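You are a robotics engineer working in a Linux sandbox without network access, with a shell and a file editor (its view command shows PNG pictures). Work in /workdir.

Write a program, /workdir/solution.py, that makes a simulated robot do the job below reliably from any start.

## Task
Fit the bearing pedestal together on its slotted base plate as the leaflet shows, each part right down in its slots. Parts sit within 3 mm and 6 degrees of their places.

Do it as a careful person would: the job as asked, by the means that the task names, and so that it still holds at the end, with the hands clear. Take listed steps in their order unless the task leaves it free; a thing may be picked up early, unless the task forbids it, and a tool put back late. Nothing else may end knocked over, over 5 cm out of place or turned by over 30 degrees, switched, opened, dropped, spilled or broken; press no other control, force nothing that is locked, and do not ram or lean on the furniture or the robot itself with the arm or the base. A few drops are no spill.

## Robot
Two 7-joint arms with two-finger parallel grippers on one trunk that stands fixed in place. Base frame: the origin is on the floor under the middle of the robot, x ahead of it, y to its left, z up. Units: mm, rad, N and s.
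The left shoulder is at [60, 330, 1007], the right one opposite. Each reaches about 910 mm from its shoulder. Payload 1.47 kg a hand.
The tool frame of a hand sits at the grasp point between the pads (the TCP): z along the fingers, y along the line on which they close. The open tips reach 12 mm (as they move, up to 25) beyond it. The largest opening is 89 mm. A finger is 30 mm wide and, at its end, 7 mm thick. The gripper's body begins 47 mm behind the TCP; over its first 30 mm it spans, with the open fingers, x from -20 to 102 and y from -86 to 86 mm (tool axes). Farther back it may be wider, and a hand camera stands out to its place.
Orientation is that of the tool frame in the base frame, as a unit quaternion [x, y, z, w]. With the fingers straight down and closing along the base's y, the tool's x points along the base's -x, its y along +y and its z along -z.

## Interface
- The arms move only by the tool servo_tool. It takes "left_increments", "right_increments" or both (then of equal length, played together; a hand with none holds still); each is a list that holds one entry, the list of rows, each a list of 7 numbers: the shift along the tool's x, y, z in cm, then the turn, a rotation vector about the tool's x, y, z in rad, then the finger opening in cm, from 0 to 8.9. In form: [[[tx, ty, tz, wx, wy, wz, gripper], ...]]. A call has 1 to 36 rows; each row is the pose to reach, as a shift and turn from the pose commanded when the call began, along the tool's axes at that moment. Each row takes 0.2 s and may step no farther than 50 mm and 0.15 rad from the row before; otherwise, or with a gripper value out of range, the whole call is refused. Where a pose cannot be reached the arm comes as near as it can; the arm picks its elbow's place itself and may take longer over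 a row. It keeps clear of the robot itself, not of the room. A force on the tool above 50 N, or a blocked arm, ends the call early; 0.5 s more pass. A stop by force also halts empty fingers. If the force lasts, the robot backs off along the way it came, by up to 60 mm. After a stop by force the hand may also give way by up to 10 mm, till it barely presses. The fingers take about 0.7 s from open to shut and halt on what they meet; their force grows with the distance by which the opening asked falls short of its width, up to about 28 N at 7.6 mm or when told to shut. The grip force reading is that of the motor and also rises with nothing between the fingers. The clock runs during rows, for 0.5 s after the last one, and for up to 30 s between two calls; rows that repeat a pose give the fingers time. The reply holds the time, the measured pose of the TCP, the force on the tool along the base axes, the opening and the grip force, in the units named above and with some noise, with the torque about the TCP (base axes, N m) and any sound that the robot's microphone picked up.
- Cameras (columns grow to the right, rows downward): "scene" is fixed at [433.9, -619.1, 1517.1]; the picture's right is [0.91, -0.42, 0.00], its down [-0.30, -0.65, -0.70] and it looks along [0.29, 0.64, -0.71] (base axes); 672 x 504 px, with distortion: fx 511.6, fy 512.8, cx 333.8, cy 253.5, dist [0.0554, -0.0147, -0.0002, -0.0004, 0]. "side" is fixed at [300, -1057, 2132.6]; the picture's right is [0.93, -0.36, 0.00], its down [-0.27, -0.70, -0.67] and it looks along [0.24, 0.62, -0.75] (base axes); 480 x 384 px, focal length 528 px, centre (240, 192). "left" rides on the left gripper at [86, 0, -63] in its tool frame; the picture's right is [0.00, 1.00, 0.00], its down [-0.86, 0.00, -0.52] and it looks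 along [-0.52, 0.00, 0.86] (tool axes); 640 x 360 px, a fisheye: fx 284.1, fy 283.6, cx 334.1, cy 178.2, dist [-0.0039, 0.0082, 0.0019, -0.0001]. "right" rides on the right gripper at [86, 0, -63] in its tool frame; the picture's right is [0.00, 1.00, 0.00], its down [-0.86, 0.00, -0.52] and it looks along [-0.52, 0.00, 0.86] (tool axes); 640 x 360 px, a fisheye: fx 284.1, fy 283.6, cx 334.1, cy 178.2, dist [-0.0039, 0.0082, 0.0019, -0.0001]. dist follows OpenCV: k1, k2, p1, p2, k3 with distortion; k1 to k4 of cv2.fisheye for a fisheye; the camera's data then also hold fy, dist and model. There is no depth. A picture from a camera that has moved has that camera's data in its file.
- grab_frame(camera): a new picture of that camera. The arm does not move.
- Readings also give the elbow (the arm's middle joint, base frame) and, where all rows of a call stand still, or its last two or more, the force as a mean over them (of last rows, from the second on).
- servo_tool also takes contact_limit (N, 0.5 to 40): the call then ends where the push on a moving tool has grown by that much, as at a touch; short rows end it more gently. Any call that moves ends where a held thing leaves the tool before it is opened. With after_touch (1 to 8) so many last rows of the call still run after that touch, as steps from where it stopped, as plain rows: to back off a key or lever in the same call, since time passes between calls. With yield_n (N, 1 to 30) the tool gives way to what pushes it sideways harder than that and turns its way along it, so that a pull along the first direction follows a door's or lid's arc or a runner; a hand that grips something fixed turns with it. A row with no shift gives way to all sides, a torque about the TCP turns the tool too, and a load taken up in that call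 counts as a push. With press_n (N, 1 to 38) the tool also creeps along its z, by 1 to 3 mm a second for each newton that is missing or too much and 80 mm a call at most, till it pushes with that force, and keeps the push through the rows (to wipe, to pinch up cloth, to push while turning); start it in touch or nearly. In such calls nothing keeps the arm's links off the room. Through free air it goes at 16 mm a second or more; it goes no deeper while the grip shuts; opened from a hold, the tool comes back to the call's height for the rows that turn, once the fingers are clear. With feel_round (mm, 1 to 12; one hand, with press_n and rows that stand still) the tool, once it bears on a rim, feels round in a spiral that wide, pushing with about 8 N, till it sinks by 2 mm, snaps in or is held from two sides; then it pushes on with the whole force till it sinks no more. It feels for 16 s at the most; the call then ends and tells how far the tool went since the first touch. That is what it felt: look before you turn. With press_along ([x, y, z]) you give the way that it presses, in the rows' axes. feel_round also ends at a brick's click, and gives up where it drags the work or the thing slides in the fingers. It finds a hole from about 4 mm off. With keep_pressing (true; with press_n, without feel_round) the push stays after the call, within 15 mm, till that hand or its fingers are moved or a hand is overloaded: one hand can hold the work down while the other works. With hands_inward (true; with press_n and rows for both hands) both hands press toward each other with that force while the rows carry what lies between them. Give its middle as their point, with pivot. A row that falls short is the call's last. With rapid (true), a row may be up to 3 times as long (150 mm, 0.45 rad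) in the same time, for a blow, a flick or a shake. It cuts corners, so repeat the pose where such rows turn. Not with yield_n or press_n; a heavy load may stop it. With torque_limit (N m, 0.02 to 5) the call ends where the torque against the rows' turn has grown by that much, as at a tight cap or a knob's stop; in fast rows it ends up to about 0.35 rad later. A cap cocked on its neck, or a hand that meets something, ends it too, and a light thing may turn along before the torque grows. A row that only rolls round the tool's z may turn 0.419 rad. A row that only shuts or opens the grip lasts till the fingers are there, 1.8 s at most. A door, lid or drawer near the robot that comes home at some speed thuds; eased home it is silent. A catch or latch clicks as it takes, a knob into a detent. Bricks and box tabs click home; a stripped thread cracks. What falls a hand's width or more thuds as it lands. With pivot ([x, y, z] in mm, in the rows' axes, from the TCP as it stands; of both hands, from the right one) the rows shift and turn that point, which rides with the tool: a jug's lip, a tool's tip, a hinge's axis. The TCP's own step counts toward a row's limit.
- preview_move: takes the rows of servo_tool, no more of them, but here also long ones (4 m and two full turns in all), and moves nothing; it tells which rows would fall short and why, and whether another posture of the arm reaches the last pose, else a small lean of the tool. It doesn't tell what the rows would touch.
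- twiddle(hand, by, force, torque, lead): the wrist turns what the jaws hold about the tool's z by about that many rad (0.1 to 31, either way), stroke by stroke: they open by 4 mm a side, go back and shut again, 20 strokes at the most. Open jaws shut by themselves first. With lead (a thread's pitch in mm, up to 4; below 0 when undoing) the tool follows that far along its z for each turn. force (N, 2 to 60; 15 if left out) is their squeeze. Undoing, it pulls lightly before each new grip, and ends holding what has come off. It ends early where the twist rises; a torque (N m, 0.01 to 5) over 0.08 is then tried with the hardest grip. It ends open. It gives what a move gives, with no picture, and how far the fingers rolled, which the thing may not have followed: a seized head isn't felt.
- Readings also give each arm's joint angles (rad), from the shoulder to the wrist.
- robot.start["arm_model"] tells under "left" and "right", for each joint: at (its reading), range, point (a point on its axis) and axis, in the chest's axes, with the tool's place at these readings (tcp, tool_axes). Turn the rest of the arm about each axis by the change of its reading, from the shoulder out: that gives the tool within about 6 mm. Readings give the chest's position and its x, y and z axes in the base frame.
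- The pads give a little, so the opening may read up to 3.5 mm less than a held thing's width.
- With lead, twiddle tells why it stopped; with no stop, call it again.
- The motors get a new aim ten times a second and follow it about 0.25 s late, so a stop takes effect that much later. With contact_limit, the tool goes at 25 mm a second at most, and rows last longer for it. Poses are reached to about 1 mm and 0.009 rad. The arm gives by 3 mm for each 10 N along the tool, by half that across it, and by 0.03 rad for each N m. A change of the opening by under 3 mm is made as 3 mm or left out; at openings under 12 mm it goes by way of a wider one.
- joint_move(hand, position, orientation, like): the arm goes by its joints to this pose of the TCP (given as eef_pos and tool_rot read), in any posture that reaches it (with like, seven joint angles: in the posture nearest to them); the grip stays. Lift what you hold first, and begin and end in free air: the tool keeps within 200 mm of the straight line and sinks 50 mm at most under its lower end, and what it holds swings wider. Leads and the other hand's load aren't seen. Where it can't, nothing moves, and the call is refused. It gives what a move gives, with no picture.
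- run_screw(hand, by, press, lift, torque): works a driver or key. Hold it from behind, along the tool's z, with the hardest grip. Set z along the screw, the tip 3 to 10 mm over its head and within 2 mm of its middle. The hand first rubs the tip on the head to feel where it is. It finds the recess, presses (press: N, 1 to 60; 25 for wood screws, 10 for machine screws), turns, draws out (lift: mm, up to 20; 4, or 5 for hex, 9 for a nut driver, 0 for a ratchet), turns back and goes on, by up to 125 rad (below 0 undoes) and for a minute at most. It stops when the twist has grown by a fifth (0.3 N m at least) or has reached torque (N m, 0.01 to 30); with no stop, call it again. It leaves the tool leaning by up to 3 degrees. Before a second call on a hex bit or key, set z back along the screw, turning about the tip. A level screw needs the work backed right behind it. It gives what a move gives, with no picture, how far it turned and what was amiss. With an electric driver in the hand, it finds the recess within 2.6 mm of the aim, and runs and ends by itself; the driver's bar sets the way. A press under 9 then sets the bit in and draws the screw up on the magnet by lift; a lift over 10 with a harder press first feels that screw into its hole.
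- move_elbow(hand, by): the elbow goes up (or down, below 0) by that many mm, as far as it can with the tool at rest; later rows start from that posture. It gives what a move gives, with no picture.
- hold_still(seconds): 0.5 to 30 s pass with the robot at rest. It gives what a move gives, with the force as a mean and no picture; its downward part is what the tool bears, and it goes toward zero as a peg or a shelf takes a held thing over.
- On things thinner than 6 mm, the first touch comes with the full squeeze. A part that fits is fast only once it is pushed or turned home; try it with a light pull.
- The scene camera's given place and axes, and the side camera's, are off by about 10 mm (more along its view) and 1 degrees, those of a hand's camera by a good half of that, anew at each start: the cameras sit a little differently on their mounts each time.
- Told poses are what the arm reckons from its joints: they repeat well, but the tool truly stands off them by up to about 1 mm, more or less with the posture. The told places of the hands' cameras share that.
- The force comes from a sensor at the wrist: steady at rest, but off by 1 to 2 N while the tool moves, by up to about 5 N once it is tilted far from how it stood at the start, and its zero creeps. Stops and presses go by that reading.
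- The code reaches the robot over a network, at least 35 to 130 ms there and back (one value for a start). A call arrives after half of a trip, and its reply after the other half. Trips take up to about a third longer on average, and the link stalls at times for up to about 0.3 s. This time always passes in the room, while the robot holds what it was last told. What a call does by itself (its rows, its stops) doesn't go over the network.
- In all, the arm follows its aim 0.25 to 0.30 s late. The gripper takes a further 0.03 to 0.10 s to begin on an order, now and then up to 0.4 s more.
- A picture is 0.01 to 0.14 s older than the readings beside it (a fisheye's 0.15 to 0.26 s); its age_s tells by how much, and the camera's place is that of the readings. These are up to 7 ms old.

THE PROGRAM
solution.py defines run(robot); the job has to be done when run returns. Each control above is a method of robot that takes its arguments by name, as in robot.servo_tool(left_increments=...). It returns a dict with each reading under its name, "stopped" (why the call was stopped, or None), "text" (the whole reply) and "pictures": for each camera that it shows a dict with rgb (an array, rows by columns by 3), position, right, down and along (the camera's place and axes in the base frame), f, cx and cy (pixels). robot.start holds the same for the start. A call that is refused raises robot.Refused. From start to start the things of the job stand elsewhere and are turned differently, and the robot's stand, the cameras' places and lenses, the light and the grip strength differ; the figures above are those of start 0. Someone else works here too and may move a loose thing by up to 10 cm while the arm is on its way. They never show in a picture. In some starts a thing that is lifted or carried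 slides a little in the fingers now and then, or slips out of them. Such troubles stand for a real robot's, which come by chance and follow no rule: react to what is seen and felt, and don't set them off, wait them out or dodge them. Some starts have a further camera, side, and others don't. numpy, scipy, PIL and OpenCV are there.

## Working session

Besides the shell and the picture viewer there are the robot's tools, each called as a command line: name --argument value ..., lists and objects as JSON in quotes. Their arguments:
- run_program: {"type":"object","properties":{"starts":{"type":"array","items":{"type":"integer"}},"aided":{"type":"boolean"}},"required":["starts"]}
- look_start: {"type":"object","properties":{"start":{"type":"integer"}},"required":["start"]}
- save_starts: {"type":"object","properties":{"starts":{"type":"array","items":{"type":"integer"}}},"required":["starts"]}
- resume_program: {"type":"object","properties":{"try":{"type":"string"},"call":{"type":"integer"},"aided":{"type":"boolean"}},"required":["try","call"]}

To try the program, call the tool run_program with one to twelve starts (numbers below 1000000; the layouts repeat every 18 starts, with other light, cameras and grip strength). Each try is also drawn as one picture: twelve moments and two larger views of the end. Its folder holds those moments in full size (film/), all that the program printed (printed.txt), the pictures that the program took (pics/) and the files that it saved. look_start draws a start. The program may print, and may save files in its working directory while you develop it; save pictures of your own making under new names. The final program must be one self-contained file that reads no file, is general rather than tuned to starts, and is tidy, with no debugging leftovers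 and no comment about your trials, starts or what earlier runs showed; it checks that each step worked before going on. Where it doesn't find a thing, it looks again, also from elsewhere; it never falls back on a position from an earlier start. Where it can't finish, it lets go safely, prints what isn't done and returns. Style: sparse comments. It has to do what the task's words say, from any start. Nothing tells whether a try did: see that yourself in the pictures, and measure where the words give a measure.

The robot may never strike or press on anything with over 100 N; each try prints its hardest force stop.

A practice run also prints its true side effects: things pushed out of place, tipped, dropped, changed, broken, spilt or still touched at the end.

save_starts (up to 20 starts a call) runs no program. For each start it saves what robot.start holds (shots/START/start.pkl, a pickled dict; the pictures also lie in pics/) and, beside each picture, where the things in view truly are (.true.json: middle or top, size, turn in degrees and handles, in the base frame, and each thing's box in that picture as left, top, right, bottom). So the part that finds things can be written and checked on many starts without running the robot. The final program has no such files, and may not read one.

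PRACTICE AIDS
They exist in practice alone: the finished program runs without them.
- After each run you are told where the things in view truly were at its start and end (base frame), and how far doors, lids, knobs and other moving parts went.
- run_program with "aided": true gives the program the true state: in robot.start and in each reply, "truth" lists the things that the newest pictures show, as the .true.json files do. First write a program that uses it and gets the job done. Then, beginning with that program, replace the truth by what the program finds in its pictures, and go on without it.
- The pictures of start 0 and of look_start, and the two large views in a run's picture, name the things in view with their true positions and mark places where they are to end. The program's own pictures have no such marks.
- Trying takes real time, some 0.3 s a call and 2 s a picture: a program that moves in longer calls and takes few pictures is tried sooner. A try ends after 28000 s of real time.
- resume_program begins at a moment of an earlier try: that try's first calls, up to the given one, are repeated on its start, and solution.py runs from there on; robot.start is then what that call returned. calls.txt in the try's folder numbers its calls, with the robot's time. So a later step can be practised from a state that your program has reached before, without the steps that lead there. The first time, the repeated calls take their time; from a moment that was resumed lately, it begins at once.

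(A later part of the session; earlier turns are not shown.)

```bash
cd /workdir; cat src/g_job.py
```

```text
# ---------------------------------------------------------------- the job

OVERVIEW = [((620, 400), 370, -22, 72), ((780, 300), 330, 0, 65), ((600, 60), 370, 10, 72), ((600, 250), 340, 180, 80)]
CLOSER = [((500, 520), 300, -70, 75), ((760, 480), 280, -10, 55), ((780, 130), 280, 20, 55), ((520, 130), 300, -70, 75)]


class Job:
    def __init__(self, robot):
        self.robot, self.reply, self.scene = robot, robot.start, Scene()
        self.hands = [Hand(self, name) for name in HANDS]
        self.planner = Planner(self.scene, self.hands)
        self.active = None
        self.slid = {}

    def call(self, control, **arguments):
        try:
            self.reply = getattr(self.robot, control)(**arguments)
        except self.robot.Refused as refusal:
            raise Trouble(f"{control} was refused: {refusal}") from None
        for hand in self.hands:
            part = hand.load
            if part and hand.opening < 0.45 * hand.grasp.width:
                part.put(None)
                for each in self.hands:
                    each.aim = each.pose
                raise Trouble(f"a {part.name} slipped out of the fingers")
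        return self.reply["stopped"]

    def make_way(self, hand):
        if self.active is not hand:
            self.active = hand.other
            self.active.retire()
            self.active = hand

    def note(self, *words):
        pass

    # ------------------------------------------------------------ seeing

    def pictures(self, hand, places):
        views = []
        for (x, y), distance, azimuth, elevation in places if hand.load is None else ():
            target = np.array([x, y * hand.side, self.scene.table + 10])
            hand.travel(viewpoint(target, distance, np.radians(azimuth * hand.side), elevation), 89)
            views.append(hand.look())
        return views

    def go_round(self, hand, centre, directions):
        """Views of this point from about these directions: azimuths from the arm's own, and elevations."""
        bearing = np.arctan2(*(centre - hand.chain.points[0])[1::-1])
        options = list(itertools.product((0, 20, -20, 40, -40), (0, 10, -10, 20, -20), (250, 290)))
        views = []
        for azimuth, elevation in directions:
            poses = np.array([viewpoint(centre, d, bearing + np.radians(azimuth + a), elevation + e) for a, e, d in options])
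            skins = np.array([apply(pose, gripper(89)[0][::10]) for pose in poses])
            cost = hand.chain.solve(poses)[1] + np.abs(options) @ [0.01, 0.03, 0.005]
            cost[(skins[..., 0].max(1) > centre[0] + 150) | (skins[..., 2].min(1) < CLEAR + 15)] = np.inf
            if np.isfinite(cost.min()):
                hand.travel(poses[cost.argmin()], 89)
                views.append(hand.look())
        return views

    def calibrate(self, hand, overview):
        """Finds how the hand's camera is mounted, from views of the base plate from all sides; returns these."""
        def spot(view, pose):
            start = search(BASE, pose, [view], [15, 15, 12, 0, 0, 0.06], cell=3)[0]
            return fit(BASE, start, [view], [20, 20, 20, 0.05, 0.05, 0.05], reaches=(7, 4, 2.5, 1.5))

        def misses(z):
            rows = [untwist(inv(base @ twist(z[6:])) @ v.pose @ twist(z[:6]) @ inv(v.pose) @ f.pose) for v, f in sightings]
            return np.r_[np.ravel(rows * np.repeat([1, 150], 3)), z[:6] * np.repeat([0.03, 15], 3), 0.3 * z[8]]

        fits = []
        for view in overview:
            chart = Chart([view], self.scene.table)
            guesses = chart.match(BASE.prisms[0].loops, 8, chart.level(8)[Chart.STEEL], np.radians(np.arange(0, 180, 2.5)), 2)
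            fits += [spot(view, pose) for pose in guesses]
        rough = max(fits, key=lambda f: f.merit, default=Fit(None))
        if rough.share < 0.45:
            return None
        base = flat(*rough.pose[:2, 3], self.scene.table + 8, heading(rough.pose))
        views = self.go_round(hand, base[:3, 3], ((-135, 85), (-45, 45), (45, 50), (135, 80)))
        sightings = [(view, f) for view in views if (f := spot(view, base)).share > 0.45]
        if len(sightings) < 3:
            return None
        result = least_squares(misses, np.zeros(12))
        if result.fun.std() > 0.8:
            return None
        hand.mount = hand.mount @ twist(result.x[:6])
        return views

    def survey(self):
        views = []
        for hand in self.hands:
            for places in (OVERVIEW, OVERVIEW, CLOSER):
                overview = self.pictures(hand, places)
                around_base = self.calibrate(hand, overview)
                if around_base:
                    views += overview + around_base
                    break
            else:
                raise Trouble("the base plate was not found")
        self.scene.outline = Chart(views, self.scene.table).outline()
        self.review(views)

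    def review(self, views=None):
        """Looks over the whole table, and finds what is not where it was."""
        scene = self.scene
        views = views or [v for hand in self.hands for v in self.pictures(hand, OVERVIEW)]
        for thing in scene.things:
            if thing.holder is None and thing.at is not None:
                seen = scene.settle(thing, thing.at, scene.best_views(views, thing.at, 3), 6)
                if seen.count > 50:
                    thing.put(seen.pose if seen.share > (0.36 if thing.kind is BOSSES else 0.5) else None)
        for places in (None, CLOSER, OVERVIEW):
            if places:
                views += [v for hand in self.hands[::-1] for v in self.pictures(hand, places)]
            chart = Chart(views, scene.table)
            for thing in scene.things:
                if thing.holder is None and thing.at is None:
                    self.seek(thing, chart)
                elif thing in scene.known() and thing.holder not in (None, *self.hands) and not scene.confirm(thing, views):
                    thing.put(None)
                    self.seek(thing, chart)
            missing = [t for t in scene.things if t.at is None and t not in (scene.rest, scene.leaflet)]
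            if not missing:
                return
        raise Trouble(f"a {missing[0].name} was not found")

    def seek(self, thing, chart):
        """Finds the thing on the chart, with a closer look where that leaves a doubt."""
        scene, looked = self.scene, []
        for seen in scene.candidates(thing, chart):
            centre = apply(seen.pose, thing.shape.middle)
            if thing.kind is None:
                if seen.share > 0.45 and seen.count > 50:
                    return scene.adopt(thing, seen.pose)
            elif seen.sure and thing.kind in (TOPS, BOSSES):
                return scene.adopt(thing, seen.pose)
            elif len(looked) < 3 and all(np.linalg.norm(centre - other) > 50 for other in looked):
                looked.append(centre)
                if self.look_closer(thing, seen.pose):
                    return

    def look_closer(self, part, pose):
        """Looks for the part at about this pose from all sides; tells whether it is there."""
        scene, centre = self.scene, apply(pose, part.shape.middle)
        hand = min((h for h in self.hands if not h.load), key=lambda h: np.linalg.norm(h.chain.points[0] - centre))
        chart = Chart(self.go_round(hand, centre, ((-120, 80), (-40, 55), (40, 55), (120, 80))), scene.table)
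        best = max([scene.settle(part, pose, chart.views, 5), *scene.candidates(part, chart)], key=lambda f: f.merit)
        if best.share > 0.52 and best.count > 40:
            scene.adopt(part, best.pose)
        return part.at is not None

    def locate(self, thing, view, span=6):
        seen = self.scene.settle(thing, thing.pose, [view], span)
        if seen.share < 0.5 or seen.count < 40:
            raise Trouble(f"the {thing.name} is not where it was")
        thing.put(seen.pose)

    def check_load(self, hand, *views):
        """Measures how the part sits in the fingers, in which it may have slid."""
        part, others, slack = hand.load, self.scene.around(hand.load), [1, 0.5, 1, 0.01, 0.02, 0.005]
        held = Group([(part.shape, part.at)])
        seen = fit(held, hand.pose, views, slack, others)
        slid = fit(held, search(held, hand.pose, views, [12, 0, 12, 0, 0.35, 0], others)[0], views, slack, others)
        self.note("held", seen.share, seen.count, untwist(inv(hand.pose) @ seen.pose), slid.share, slid.count, untwist(inv(hand.pose) @ slid.pose))
        if slid.share > max(seen.share + 0.12, 0.6) and slid.merit > seen.merit:
            seen = slid
        if seen.share > 0.5:
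            part.put(seen.pose @ part.at, hand)

    # ------------------------------------------------------------ handling

    def close_on(self, move):
        """From HOVER away, brings the fingers round the part and shuts them."""
        hand, grasp = move.hand, move.grasp
        tool = move.part.pose @ grasp.pose
        hand.slide(shifted(tool, (HOVER - 4) * unit((hand.aim - tool)[:3, 3])))
        hand.push(tool, 5, step=6)
        if apart(hand.aim, tool) < 3:
            hand.grip(0)
            if abs(hand.opening - grasp.width + 0.7) < 2.5:
                return
            hand.grip(grasp.opening)
        self.planner.failures[id(grasp)] += 1
        hand.slide(shifted(tool, HOVER * unit((backed(tool, 1) - tool)[:3, 3]) if move.part.holder not in self.hands else -HOVER * tool[:3, 2]))
        raise Trouble(f"the fingers did not get a {move.part.name}")

    def take_hold(self, move):
        """Shuts the fingers on the part; tells whether it did, or found the part elsewhere than planned."""
        hand, part = move.hand, move.part
        planned = part.pose @ move.grasp.pose
        hand.travel(backed(planned, HOVER), move.grasp.opening)
        view = hand.look()
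        self.locate(part.holder or part, view)
        if part.holder and not self.scene.confirm(part, [view]):
            raise Trouble(f"a {part.name} is not where it was")
        if apart(planned, part.pose @ move.grasp.pose) > 6:
            return False
        self.close_on(move)
        return True

    def attach(self, move):
        off = untwist(inv(move.hand.pose) @ move.part.pose @ move.grasp.pose) * [1, 0, 1, 0, 1, 0]
        move.part.at, move.part.holder, move.hand.grasp = twist(off) @ inv(move.grasp.pose), move.hand, move.grasp

    @contextlib.contextmanager
    def together(self, giver, grasp):
        """Holds the load out over the table, with the other hand HOVER away from this grasp and looking at it."""
        taker, meeting = giver.other, self.planner.meeting(giver, giver.hold, grasp)
        if meeting is None:
            raise Trouble(f"the hands can't meet with a {giver.load.name}")
        poses = {giver: meeting @ giver.hold.pose, taker: meeting @ grasp.pose @ frame(-HOVER * Z)}
        self.make_way(giver)
        for hand, pose in poses.items():
            hand.jump(shifted(pose, APART * hand.side * Y))
        try:
            giver.slide(poses[giver])
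            taker.slide(poses[taker], opening=grasp.opening)
            self.check_load(giver, giver.look(), taker.look())
            yield
        finally:
            for hand in poses:
                hand.slide(shifted(hand.aim, APART * hand.side * Y))

    def examine(self, hand):
        """Shows the face of the plate in this hand to the other one."""
        look = viewpoint(hand.load.shape.middle - 10 * Z, 190, QUARTER, -10) @ frame(HOVER * Z)
        with self.together(hand, Grasp(look, 89, 89, 0)):
            pass

    def hand_over(self, move):
        giver = move.hand.other
        with self.together(giver, move.grasp):
            self.close_on(move)
            self.attach(move)
            giver.grip(giver.grasp.opening)
            giver.slide(giver.aim @ frame(-HOVER * Z), step=15)
            self.check_load(move.hand, giver.look(), move.hand.look())

    def fetch(self, moves):
        """Brings the part into the hand of the last move; tells whether it did."""
        hand, part = moves[0].hand, moves[0].part
        if part.holder is not hand:
            if not self.take_hold(moves[0]):
                return False
            self.attach(moves[0])
            hand.slide(shifted(hand.aim, 14 * Z), step=4)
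            hand.rise()
        for move in moves[1:]:
            self.hand_over(move)
        return True

    def let_go(self, hand, pose, holder=None):
        hand.load.put(pose, holder)
        hand.grip(hand.grasp.opening)
        hand.slide(shifted(hand.aim, 12 * Z), shifted(hand.aim, HOVER * Z), step=12)

    def seat(self, hand, place):
        """Puts the part that the hand holds down into its slots."""
        part, kind, base = hand.load, hand.load.kind, self.scene.base

        def tool(rise, aside=0):
            return levelled(base.pose @ place) @ frame((aside, 0, rise)) @ inv(part.at)

        def height():
            return (inv(base.pose @ place) @ part.pose)[2, 3]

        def line_up(pose):
            for _ in range(3):
                planned = pose()
                hand.travel(planned)
                view = hand.look()
                self.check_load(hand, view)
                self.locate(base, view)
                if apart(planned, pose()) < 4:
                    return
                if np.isinf(self.planner.effort(hand, part, base.pose @ place, hand.hold)):
                    break
            raise Trouble(f"a {part.name} can't be lined up with its place")

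        line_up(lambda: hand.raised(tool(0, kind.aside), CLEAR))
        for _ in range(2):
            line_up(lambda: tool(kind.entry + 6, kind.aside))
            hand.slide(tool(kind.entry + 3), step=2)
            for _ in range(4):
                hand.slide(shifted(hand.aim, -(height() + 2) * Z), step=2, contact_limit=3)
                touch = height()
                self.note("touch", (inv(base.pose @ place) @ part.pose)[:3, 3], hand.read("wrist_force"))
                if touch < 3.5:
                    break
                hand.feel()
                self.note("felt", (inv(base.pose @ place) @ part.pose)[:3, 3], self.reply["stopped"])
                if not 2 < height() < touch - 1.5:
                    break
            borne = hand.push(shifted(hand.aim, -(height() + 12) * Z), 6)
            self.note("pressed", borne, (inv(base.pose @ place) @ part.pose)[:3, 3], hand.read("wrist_force"))
            if borne and -3.5 < height() < 2:
                self.let_go(hand, base.pose @ place, base)
                view = hand.look()
                self.locate(base, view)
                if not self.scene.confirm(part, [view]):
                    raise Trouble(f"a {part.name} does not stand in its place")
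                return
            hand.slide(shifted(hand.aim, (kind.entry + 6 - height()) * Z), step=4)
        raise Trouble(f"a {part.name} does not go into its place")

    def park(self, part, reserved=()):
        """Sets the part down on a free spot of the table, within easy reach."""
        spots, costs = self.planner.spots(part, [(BASE, self.scene.base.pose), *reserved])
        moves = spots and self.planner.route([part], spots, part.kind.all_grasps, costs)
        if not moves:
            if part.holder is None:
                return self.nudge(part)
            self.put_down(part.holder)
            raise Trouble(f"a {part.name} had to be put down as it was held")
        if self.fetch(moves):
            hand, goal = moves[-1].hand, moves[-1].goal
            hand.travel(shifted(goal, 25 * Z) @ inv(part.at))
            self.check_load(hand, hand.look())
            hand.slide(shifted(goal, 22 * Z) @ inv(part.at))
            hand.push(shifted(hand.aim, -32 * Z), 2)
            self.note("parked", (part.pose - goal)[:3, 3])
            if part.pose[2, 3] - goal[2, 3] > 15:
                raise Trouble(f"a {part.name} did not come down on the table")
            self.let_go(hand, shifted(goal, (part.pose - goal)[:3, 3] * [1, 1, 0]))

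    def nudge(self, part):
        """Slides a part that can't be gripped where it lies, with the shut fingers pressed on it."""
        way = self.planner.nudge(part)
        if way is None:
            raise Trouble(f"there is no way to get at a {part.name}")
        hand, tool, shift = way
        hand.travel(shifted(tool, 30 * Z), 0)
        if hand.push(shifted(tool, -10 * Z), 2):
            stroke = [shifted(hand.aim, shift * s) for s in np.linspace(0, 1, 26)]
            hand.follow([hand.aim] * 8 + stroke + stroke[-1:], press_n=13, press_along=(-hand.aim[2, :3]).tolist())
        hand.slide(shifted(hand.aim, HOVER * Z), step=12)
        pose, part.at = shifted(part.pose, shift), None
        if not self.look_closer(part, pose):
            raise Trouble(f"a {part.name} is not where it was slid")

    def drag(self, holder, shift):
        """Slides a board or the base plate over the table by a part that stands in it."""
        moves = [self.planner.choose([part], [shifted(part.pose, shift)], DRAGGING, carrier=holder)
                 for part in self.scene.parts(holder) if part.kind not in (TOPS, BOSSES)]
        moves = sorted(filter(None, moves), key=lambda m: (m.part.kind is not WEBS, np.linalg.norm(m.part.at[:2, 3])))
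        if not moves:
            raise Trouble(f"there is no way to slide the {holder.name}")
        move, hand = moves[0], moves[0].hand
        if self.take_hold(move):
            before, held = holder.pose, inv(hand.pose) @ holder.pose
            goal = shifted(hand.pose, shift)
            hand.slide(shifted(hand.aim, -4 * Z))
            for _ in range(2):
                hand.slide(shifted(hand.aim, (goal - hand.pose)[:3, 3] * [1, 1, 0]), step=4, contact_limit=25)
            self.note("dragged", hand.read("wrist_force"), hand.read("moment"), (hand.pose - hand.aim)[:3, 3])
            hand.slide(frame(hand.pose[:3, 3], hand.aim[:3, :3]))
            hand.push(shifted(hand.aim, -12 * Z), 6)
            holder.put(levelled(shifted(hand.pose @ held, (before - hand.pose @ held)[2, 3] * Z)))
            self.slid[holder] = self.slid.get(holder, 0) + (holder.pose - before)[:3, 3]
            hand.grip(move.grasp.opening)
            hand.slide(shifted(hand.aim, 12 * Z), shifted(hand.aim, HOVER * Z), step=12)
            self.locate(holder, hand.look(), 12)

    # ------------------------------------------------------------ the order of the work

    def prepare(self):
        """Does one thing that has to be done before the next part goes in; tells whether there was any."""
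        scene, planner = self.scene, self.planner
        slides = {holder: planner.shift(holder) for holder in (scene.large, scene.small, scene.base)}
        for board in (scene.large, scene.small):
            way_back = -self.slid.get(board, np.zeros(3))
            if np.linalg.norm(way_back) > 30 and planner.room(board, way_back[None])[0] > 5:
                slides[board] = way_back, 0.0
        slides = {holder: slide for holder, slide in slides.items() if slide[0].any()}
        reserved = [area for holder, (shift, _) in slides.items() for area in planner.swept(holder, shift)]
        if any(nudge for _, nudge in slides.values()):
            reserved += planner.swept(scene.rest, sum(nudge * unit(shift) for shift, nudge in slides.values()))
        racked = [(t.shape, t.pose) for t in scene.things if t.holder in (scene.large, scene.small)]
        vacancy = scene.vacancy([(BASE, scene.base.pose), *racked, *reserved])
        for part in sorted(scene.loose(), key=lambda t: t is scene.top):
            if vacancy(apply(part.pose, part.shape.points)[:, :2]).min() < 10:
                self.park(part, reserved)
                return True
        for holder, (shift, nudge) in slides.items():
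            if scene.parts(holder):
                self.drag(holder, shift)
                if nudge:
                    self.review()
                return True
        return False

    def advance(self, kind):
        """Does the next thing toward fitting a part of this kind."""
        scene, planner = self.scene, self.planner
        held = [hand.load for hand in self.hands if hand.load]
        if held and held[0].kind is not kind:
            return self.park(held[0])
        if held and kind not in (TOPS, BOSSES) and held[0].holder.uses(kind.grasps):
            self.examine(held[0].holder)
        parts = held or [t for t in scene.loose() if t.kind is kind and kind not in (TOPS, BOSSES)]
        if not parts and self.prepare():
            return
        parts = parts or scene.waiting(kind)
        goals = [scene.base.pose @ place @ turn for place in scene.open_places(kind) for turn in kind.turns]
        moves = planner.route(parts, goals, kind.grasps, passing=kind not in (TOPS, BOSSES))
        if not moves:
            if parts[0].holder in (scene.large, scene.small):
                raise Trouble(f"there is no way to bring a {kind.name} to its place")
            return self.park(parts[0])
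        place = inv(scene.base.pose) @ moves[-1].goal
        if self.fetch(moves):
            self.seat(moves[-1].hand, place)

    def inspect(self):
        """Looks at the pedestal from several sides."""
        scene = self.scene
        hand = min(self.hands, key=lambda h: np.linalg.norm(h.chain.points[0] - scene.base.pose[:3, 3]))
        views = self.go_round(hand, scene.base.pose[:3, 3] + 30 * Z, ((-135, 65), (-50, 45), (50, 45), (135, 65)))
        seen = scene.settle(scene.base, scene.base.pose, views, 6)
        scene.base.put(seen.pose)
        for part in scene.parts(scene.base):
            self.note("inspect", part.name, np.array([agreement(part.shape, shifted(part.pose, z * Z), views, scene.around(part)).share for z in (0, 3, 6)]))
            if not scene.confirm(part, views):
                raise Trouble(f"a {part.name} does not stand in its place")

    def undone(self):
        return [kind for kind in KINDS if self.scene.open_places(kind)]

    def assemble(self):
        troubles, doubt = collections.Counter(), False
        for _ in range(120):
            try:
                if doubt:
                    self.review()
                    doubt = False
                if not self.undone():
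                    return self.inspect()
                self.advance(self.undone()[0])
            except Trouble as trouble:
                fitted = len(self.scene.parts(self.scene.base))
                troubles[fitted] += 3 if doubt else 1
                if troubles[fitted] > 7:
                    raise
                print(f"{trouble}; looking again")
                doubt = True
        raise Trouble("the work makes no headway")

    def put_down(self, hand):
        """Lays the hand's load, as it is held, on the freest part of the table within its reach."""
        scene, places = self.scene, GRID[::8, ::8].reshape(-1, 2)
        room = np.minimum(scene.vacancy(scene.around(hand.load))(places), scene.on_table(places))
        room[np.linalg.norm(places - hand.chain.points[0, :2], axis=1) > 600] = 0
        hand.travel(hand.raised(frame((*places[room.argmax()], 0), hand.aim[:3, :3]), scene.table + 20))
        hand.push(shifted(hand.aim, -30 * Z), 2)
        self.let_go(hand, None)

    def finish(self):
        for hand in self.hands:
            if hand.load:
                self.put_down(hand)
        for hand in self.hands:
            hand.retire()


def run(robot):
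    job = Job(robot)
    try:
        job.survey()
        job.assemble()
    except Trouble as trouble:
        print(f"Not finished: {trouble}. Still to fit: {', '.join(kind.name for kind in job.undone()) or 'nothing'}.")
    try:
        job.finish()
    except Trouble as trouble:
        print(f"The hands are not clear: {trouble}.")
```

```bash
cd /workdir; cat src/a_geom.py src/b_parts.py
```

```text
import collections
import contextlib
import functools
import itertools

import cv2
import numpy as np
from scipy import ndimage
from scipy.optimize import least_squares
from scipy.spatial import cKDTree
from scipy.spatial.transform import Rotation

X, Y, Z = np.eye(3)
HANDS = ("left", "right")


# ---------------------------------------------------------------- frames

def rot(axis, angle):
    return Rotation.from_rotvec(np.asarray(axis, float) * angle).as_matrix()


def frame(p=(0, 0, 0), R=np.eye(3)):
    T = np.eye(4)
    T[:3, :3], T[:3, 3] = R, p
    return T


def flat(x, y, z, yaw=0.0):
    return frame((x, y, z), rot(Z, yaw))


def inv(T):
    return frame(-T[:3, :3].T @ T[:3, 3], T[:3, :3].T)


def apply(T, points):
    return points @ T[:3, :3].T + T[:3, 3]


def shifted(T, d):
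    return frame(T[:3, 3] + d, T[:3, :3])


def twist(v):
    return frame(v[:3], Rotation.from_rotvec(v[3:]).as_matrix())


def untwist(T):
    return np.r_[T[:3, 3], Rotation.from_matrix(T[:3, :3]).as_rotvec()]


def heading(T):
    return np.arctan2(T[1, 0], T[0, 0])


def unit(v):
    return v / (np.linalg.norm(v, axis=-1, keepdims=True) + 1e-12)


def square(R):
    u, _, vt = np.linalg.svd(R)
    return u @ vt


def levelled(T):
    return flat(*T[:3, 3], heading(T))


def apart(A, B, arm=60.0):
    """How far two poses differ, with a turn counted at this arm's length."""
    way = untwist(inv(A) @ B)
    return np.hypot(np.linalg.norm(way[:3]), arm * np.linalg.norm(way[3:]))


def pointing(azimuth, lean=0.0):
    """Fingers down with the camera behind them as seen along the azimuth, then leaned that way."""
    return rot(Z, azimuth) @ rot(Y, -lean) @ np.diag([-1.0, 1.0, -1.0])


# ---------------------------------------------------------------- shapes

def rect(x, y, dx, dy):
    return np.array([x, y]) + np.array([(-1, -1), (1, -1), (1, 1), (-1, 1)]) * [dx / 2, dy / 2]


def arc(x, y, r, n=24, start=0.0, end=None):
    a = np.linspace(start, 2 * np.pi if end is None else end, n, endpoint=end is not None)
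    return np.c_[x + r * np.cos(a), y + r * np.sin(a)]


def mirrored(half):
    return np.array(list(half) + [(-x, y) for x, y in reversed(half)], float)


def moved_edges(rows, T):
    return np.c_[apply(T, rows[:, :3]), (rows[:, 3:12].reshape(-1, 3, 3) @ T[:3, :3].T).reshape(-1, 9), rows[:, 12]]


UPRIGHT = frame(R=rot(X, np.pi / 2))


class Prism:
    """An outline with holes, drawn out along its z from low to high; place sets it in its shape."""

    def __init__(self, outline, low, high, holes=(), place=np.eye(4)):
        self.low, self.high, self.place = low, high, place
        self.loops = []
        for i, loop in enumerate([outline, *holes]):
            loop = np.asarray(loop, float)
            turning = cv2.contourArea(loop.astype(np.float32), True)
            self.loops.append(loop if (turning > 0) == (i == 0) else loop[::-1])
        self.corner = self.loops[0].min(0) - 30
        size = np.ceil((self.loops[0].max(0) + 30 - self.corner) * 4).astype(int)
        solid = np.zeros(size[::-1], np.uint8)
        cv2.fillPoly(solid, [np.round((k - self.corner) * 64).astype(np.int32) for k in self.loops], 1, shift=4)
        outside = cv2.distanceTransform(1 - solid, cv2.DIST_L2, 5)
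        inside = cv2.distanceTransform(solid, cv2.DIST_L2, 5)
        self.field = (outside - inside + solid) / 4
        self.box = np.r_[self.loops[0].min(0), low], np.r_[self.loops[0].max(0), high]

    def distance(self, p):
        size = np.array(self.field.shape[::-1]) - 1
        cell = (p[..., :2] - self.corner) * 4
        kept = np.clip(cell, 0, size)
        i = (kept + 0.5).astype(int)
        across = self.field[i[..., 1], i[..., 0]] + np.abs(cell - kept).max(-1) / 4
        along = np.maximum(self.low - p[..., 2], p[..., 2] - self.high)
        return np.where((across > 0) & (along > 0), np.hypot(across, along), np.maximum(across, along))

    def hides(self, p, eye):
        d = eye - p
        d[np.abs(d) < 1e-6] = 1e-6
        a, b = (self.box[0] - p) / d, (self.box[1] - p) / d
        enter, leave = np.maximum(np.minimum(a, b).max(1), 0), np.minimum(np.maximum(a, b).min(1), 1)
        hit = leave > enter
        if hit.any():
            t = enter[hit, None] + (leave - enter)[hit, None] * np.linspace(0.01, 0.99, 20) ** 2
            hit[hit] = (self.distance(p[hit, None] + t[..., None] * d[hit, None]) < -0.05).any(1)
        return hit

    def edges(self, step):
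        """Rows of point, tangent, the two face normals and whether it only shows as an outline."""
        rows = []
        for loop in self.loops:
            ends = np.roll(loop, -1, 0)
            tangents = np.c_[unit(ends - loop), np.zeros(len(loop))]
            normals = np.cross(tangents, Z)
            for a, b, t, n, before in zip(loop, ends, tangents, normals, np.roll(normals, 1, 0)):
                count = max(1, int(np.linalg.norm(b - a) / step + 0.4))
                for s in (np.arange(count) + 0.5) / count:
                    rows.append([*(a + s * (b - a)), self.high, *t, *Z, *n, 0])
                    rows.append([*(a + s * (b - a)), self.low, *t, *-Z, *n, 0])
                count = max(1, int((self.high - self.low) / step + 0.4))
                for s in (np.arange(count) + 0.5) / count:
                    rows.append([*a, self.low + s * (self.high - self.low), *Z, *n, *before, n @ before > 0.9])
        return moved_edges(np.array(rows, float), self.place)


class Shape:
    def __init__(self, *prisms, step=3.0):
        self.prisms = prisms
        self.edges = np.vstack([p.edges(step) for p in prisms])
        self.points = self.edges[:, :3]
        self.middle, self.half = (self.points.max(0) + self.points.min(0)) / 2, np.ptp(self.points, axis=0) / 2

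    def distance(self, points):
        return np.min([p.distance(apply(inv(p.place), points)) for p in self.prisms], 0)

    def hides(self, points, eye):
        return np.any([p.hides(apply(inv(p.place), points), apply(inv(p.place), eye)) for p in self.prisms], 0)


class Group:
    """Shapes that stand at fixed places in one frame."""

    def __init__(self, members):
        self.members = members
        self.edges = np.vstack([moved_edges(shape.edges, at) for shape, at in members])
        self.points = self.edges[:, :3]

    def hides(self, points, eye):
        return np.any([shape.hides(apply(inv(at), points), apply(inv(at), eye)) for shape, at in self.members], 0)


# ---------------------------------------------------------------- the parts, their boards and the gripper

def plate(outline, holes=()):
    return Shape(Prism(outline, -2.5, 2.5, holes, UPRIGHT), step=2.5)


def tab(x, length):
    return [(x - length / 2, 0), (x - length / 2, -7), (x + length / 2, -7), (x + length / 2, 0)]


def fourfold(make):
    return [make(a, b) for a in (1, -1) for b in (1, -1)]


BASE = Shape(Prism(rect(0, 0, 260, 160), -8, 0, [
    rect(116, 0, 5.6, 24.6), rect(-116, 0, 5.6, 24.6),
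    *fourfold(lambda a, b: rect(47 * a, 19 * b, 24.6, 5.6)),
    *fourfold(lambda a, b: rect(24 * a, 40 * b, 5.6, 18.6)),
    *fourfold(lambda a, b: rect(70 * a, 46 * b, 5.6, 18.6)),
    *fourfold(lambda a, b: arc(108 * a, 58 * b, 6.6, 16))]), step=4)
WEB = plate(mirrored([*tab(47, 24), (90, 0), (90, 60), (72.9, 60), (72.9, 29.7), (67.1, 29.7), (67.1, 60),
                      (56, 60), (56, 67), (38, 67), (38, 60)]))
RIB = plate(mirrored([(16.1, 0), (16.1, 30.3), (21.9, 30.3), (21.9, 0), *tab(46, 18), (65, 0), (65, 14), (29, 60)]))
GUSSET = plate([(-18, 0), *tab(0, 18), (25, 0), (25, 12), (-8, 50), (-18, 50)])
LUG = plate([(-22, 0), *tab(0, 24), (22, 0), *arc(0, 30, 22, 17, 0, np.pi)], [arc(0, 31, 8.5, 16)])
TOP = Shape(Prism(rect(0, 0, 156, 58), -8, 0, [
    arc(47, 0, 8.4, 20), arc(-47, 0, 8.4, 20), *fourfold(lambda a, b: rect(47 * a, 19 * b, 18.8, 5.8))]))
BOSS = Shape(Prism(arc(0, 0, 13), 0, 18, [arc(0, 0, 5, 16)]), Prism(arc(0, 0, 8, 16), -5.6, 0),
             Prism(arc(0, 0, 6.6, 12), -7, -5.6))
LARGE_BOARD = Shape(Prism(rect(0, 0, 230, 170), -18, 0, [arc(30, -52, 8.5, 16), arc(85, -52, 8.5, 16)]), step=5)
SMALL_BOARD = Shape(Prism(rect(0, 0, 230, 150), -18, 0), step=5)
REST = Shape(Prism(rect(66, 0, 16, 70), -16, 0), Prism(rect(-66, 0, 16, 70), -16, 0), Prism(rect(0, 0, 116, 16), -16, -7))
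REST_OUTLINE = mirrored([(58, -8), (58, -35), (74, -35), (74, 35), (58, 35), (58, 8)])
LEAFLET = Shape(Prism([(0, 0), (130, 0), (130, 265)], -210, 210, place=UPRIGHT), step=12)

NOMINAL_MOUNT = frame((86.1, 0, -63.4), rot(Y, -0.5437) @ rot(Z, np.pi / 2))


def tip_depth(opening):
    return np.interp(opening, [0, 12, 26, 40, 58, 70, 89], [23.6, 24.3, 24.4, 23.3, 20.6, 17.6, 11.6])


def finger_boxes(opening):
    tip, inner = tip_depth(opening), opening / 2
    right = [((-15, inner, tip - 39), (15, inner + 7, tip)),
             ((-8, inner + 7, tip - 39), (8, inner + 14, tip - 9)),
             ((-14, inner + 1, tip - 52), (14, inner + 22, tip - 39)),
             ((-13, inner - 5, -47), (13, inner + 46, tip - 52))]
    flip = np.array([1, -1, 1])
    boxes = [(np.array(a, float), np.array(b, float)) for a, b in right]
    boxes += [(a * flip, b * flip) for a, b in boxes]
    return [(np.minimum(a, b), np.maximum(a, b)) for a, b in boxes]


@functools.cache
def fingers(opening):
    return Shape(*(Prism(rect(*(low + high)[:2] / 2, *(high - low)[:2]), low[2], high[2]) for low, high in finger_boxes(opening)))


@functools.cache
def gripper(opening):
    """Points on the gripper's skin, and the room that each should keep."""
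    body = [((-22, -52, -77), (32, 52, -47)), ((-38, -52, -170), (38, 52, -77)), ((-57, -30, -120), (-30, 30, -82)),
            ((32, -22, -110), (73, 22, -72)), ((73, -22, -98), (110, 22, -62)), ((-50, -50, -300), (50, 50, -170))]
    boxes = [(box, 5, 0.6) for box in finger_boxes(opening)] + [(box, 15, 7.0) for box in body]
    points, margins = [], []
    for (low, high), step, margin in boxes:
        axes = [np.linspace(a, b, int(np.ceil((b - a) / step)) + 1) for a, b in zip(low, high)]
        grid = np.stack(np.meshgrid(*axes, indexing="ij"), -1).reshape(-1, 3)
        points.append(grid[((grid == low) | (grid == high)).any(1)])
        margins.append(np.full(len(points[-1]), margin))
    return np.vstack(points), np.concatenate(margins)


# A grasp's pose is that of the tool in the frame of the part.
Grasp = collections.namedtuple("Grasp", "pose width opening cost")


def grasp_at(tip, R, width, opening, cost):
    return Grasp(frame(tip - tip_depth(width) * R[:, 2], R), width, opening, cost)


def from_above(lows, offsets, leans, width, opening, yaws=(0, 180)):
    """Grasps by the height of the fingers' lowest corner, an offset, a lean in the pads' plane and a turn."""
    grasps = []
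    leans = np.radians(sorted({sign * lean for lean in leans for sign in (1, -1)}))
    for low, x, lean, yaw in itertools.product(lows, offsets, leans, np.radians(yaws)):
        cos = np.cos(lean)
        upright, lying = 15 * (cos - np.cos(2 * lean)), 10.5 - 15 * abs(cos)
        for ahead in [upright] * int(cos > 0.4) + [lying] * int(cos < 0.8):
            tip = rot(Z, yaw) @ [np.sign(lean) * ahead, 0, low + 15 * abs(np.sin(lean))] + x * X
            cost = 0.6 * lows.index(low) + abs(x) / 12 + 3 * abs(lean) + (ahead != upright)
            grasps.append(grasp_at(tip, pointing(yaw, lean), width, opening, cost))
    return grasps


def from_all_sides(prism):
    """Grasps of a plate, however it lies: by its faces, and across its edges."""
    solid = np.argwhere(prism.field < 0)[::40, ::-1] / 4 + prism.corner
    centre, loop = solid.mean(0), prism.loops[0]
    sides = np.roll(loop, -1, 0) - loop
    rim = np.vstack([np.linspace(a, a + side, 2 + int(np.linalg.norm(side))) for a, side in zip(loop, sides)])
    middle, thickness = np.r_[centre, (prism.low + prism.high) / 2], prism.high - prism.low
    normals = {round(np.degrees(np.arctan2(y, x)) + turn) % 360 for x, y in sides if np.hypot(x, y) > 20 for turn in (90, 270)}
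    grasps = {}

    def add(tip, R, width, opening, cost):
        grasps.setdefault((*tip.round(), *R.round(2).flat, opening), grasp_at(tip, R, width, opening, cost))

    for angle, offset in itertools.product(np.radians(sorted({*range(0, 360, 15), *normals})), (0, 8, -8, 16, -16, 28, -28, 50, -50)):
        along, across = rot(Z, angle)[:, :2].T
        side, ahead = ((rim - centre) @ np.c_[across[:2], along[:2]]).T
        strip = np.abs(side - offset) < 15
        if np.sum(np.abs(side - offset) < 5) < 2:
            continue
        near, far = ahead[strip].min(), ahead[strip].max()
        for depth, flip in itertools.product((28, 16), (1, -1)):
            tip = middle + offset * across + (near + depth) * along
            if prism.distance(tip - 7 * along) < -1.5:
                cost = 2 + abs(offset) / 15 + (28 - depth) / 10 + max(0, -near - depth) / 40
                add(tip, np.c_[flip * np.cross(Z, along), flip * Z, along], thickness, thickness + 11, cost)
        one, other = side[strip & (ahead < near + 0.4)], side[strip & (ahead > far - 0.4)]
        first, last = max(one.min(), other.min()), min(one.max(), other.max())
        widths = [np.ptp(ahead[np.abs(side - offset) < half]) for half in (12, 18)]
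        if far - near > 78 or last - first < -2 or max(np.ptp(one), np.ptp(other)) < 7 or np.ptp(widths) > 0.5 or abs(offset) > 30:
            continue
        contact, width = (first + last) / 2, round(far - near)
        for face, lean, short, play in itertools.product((1, -1), np.radians(range(-80, 81, 20)), (-5, 0.9, 2.2), (8, 4)):
            R = rot(along, lean) @ np.c_[face * np.cross(Z, along), along, -face * Z]
            corner = -15 * np.sign(R[2, 0] * face) * R[:, 0] if lean else np.zeros(3)
            tip = middle + (contact if lean else offset) * across + (near + far) / 2 * along - corner
            cost = 4 + abs(contact) / 15 + min(2, 4 * abs(lean)) * (short > 0) + max(0, short) + max(0, 12 - last + first) / 12 - play / 4
            add(tip + face * (short - thickness / 2) * Z, R, width, width + play, cost)
    return [g._replace(pose=prism.place @ g.pose) for g in grasps.values()]


class Kind:
    """One step of the leaflet: a sort of part, its places on the base plate, and the ways to hold it."""

    def __init__(self, name, shape, places, grasps, turns=2, entry=7, aside=0):
        self.name, self.shape, self.places, self.grasps, self.entry, self.aside = name, shape, places, grasps, entry, aside
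        self.turns = [flat(0, 0, 0, 2 * np.pi * i / turns) for i in range(turns)]
        self.plain = min(grasps, key=lambda g: g.cost).pose

    def all_grasps(self):
        return self.grasps + (from_all_sides(self.shape.prisms[0]) if self.shape is not BOSS else [])


QUARTER = np.pi / 2
WEBS = Kind("web", WEB, [flat(0, y, 0) for y in (19, -19)], from_above([30], [0, 12, -12, 24, -24], [0, 10, 20, 30], 5, 24))
GUSSETS = Kind("gusset", GUSSET, fourfold(lambda a, b: flat(24 * a, 40 * b, 0, b * QUARTER)),
               from_above([14, 22], [2, 6], [0, 10, 20], 5, 20), turns=1, aside=3)
RIBS = Kind("rib", RIB, [flat(x, 0, 0, QUARTER) for x in (70, -70)],
            from_above([36, 46], [0], [0, 5], 5, 22) + from_above([18], [40, -40], [0, 15], 5, 20), entry=60)
LUGS = Kind("lug", LUG, [flat(x, 0, 0, QUARTER) for x in (116, -116)], from_above([22, 32], [0], [0, 10, 20, 30], 5, 18))
TOPS = Kind("top plate", TOP, [flat(0, 0, 68)], from_above([-6.6, -5, -3.6, -2.6], [0, 12, -12, 24, -24], [0, 10, 20], 58, 66))
BOSSES = Kind("boss", BOSS, [flat(x, 0, 68) for x in (47, -47)],
              from_above([4, 2], [0], range(0, 136, 15), 26, 40, range(0, 360, 15)), turns=12)
KINDS = [WEBS, GUSSETS, RIBS, LUGS, TOPS, BOSSES]
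DRAGGING = from_above([12, 22, 32], [0], [0, 10, 20], 5, 18)
```

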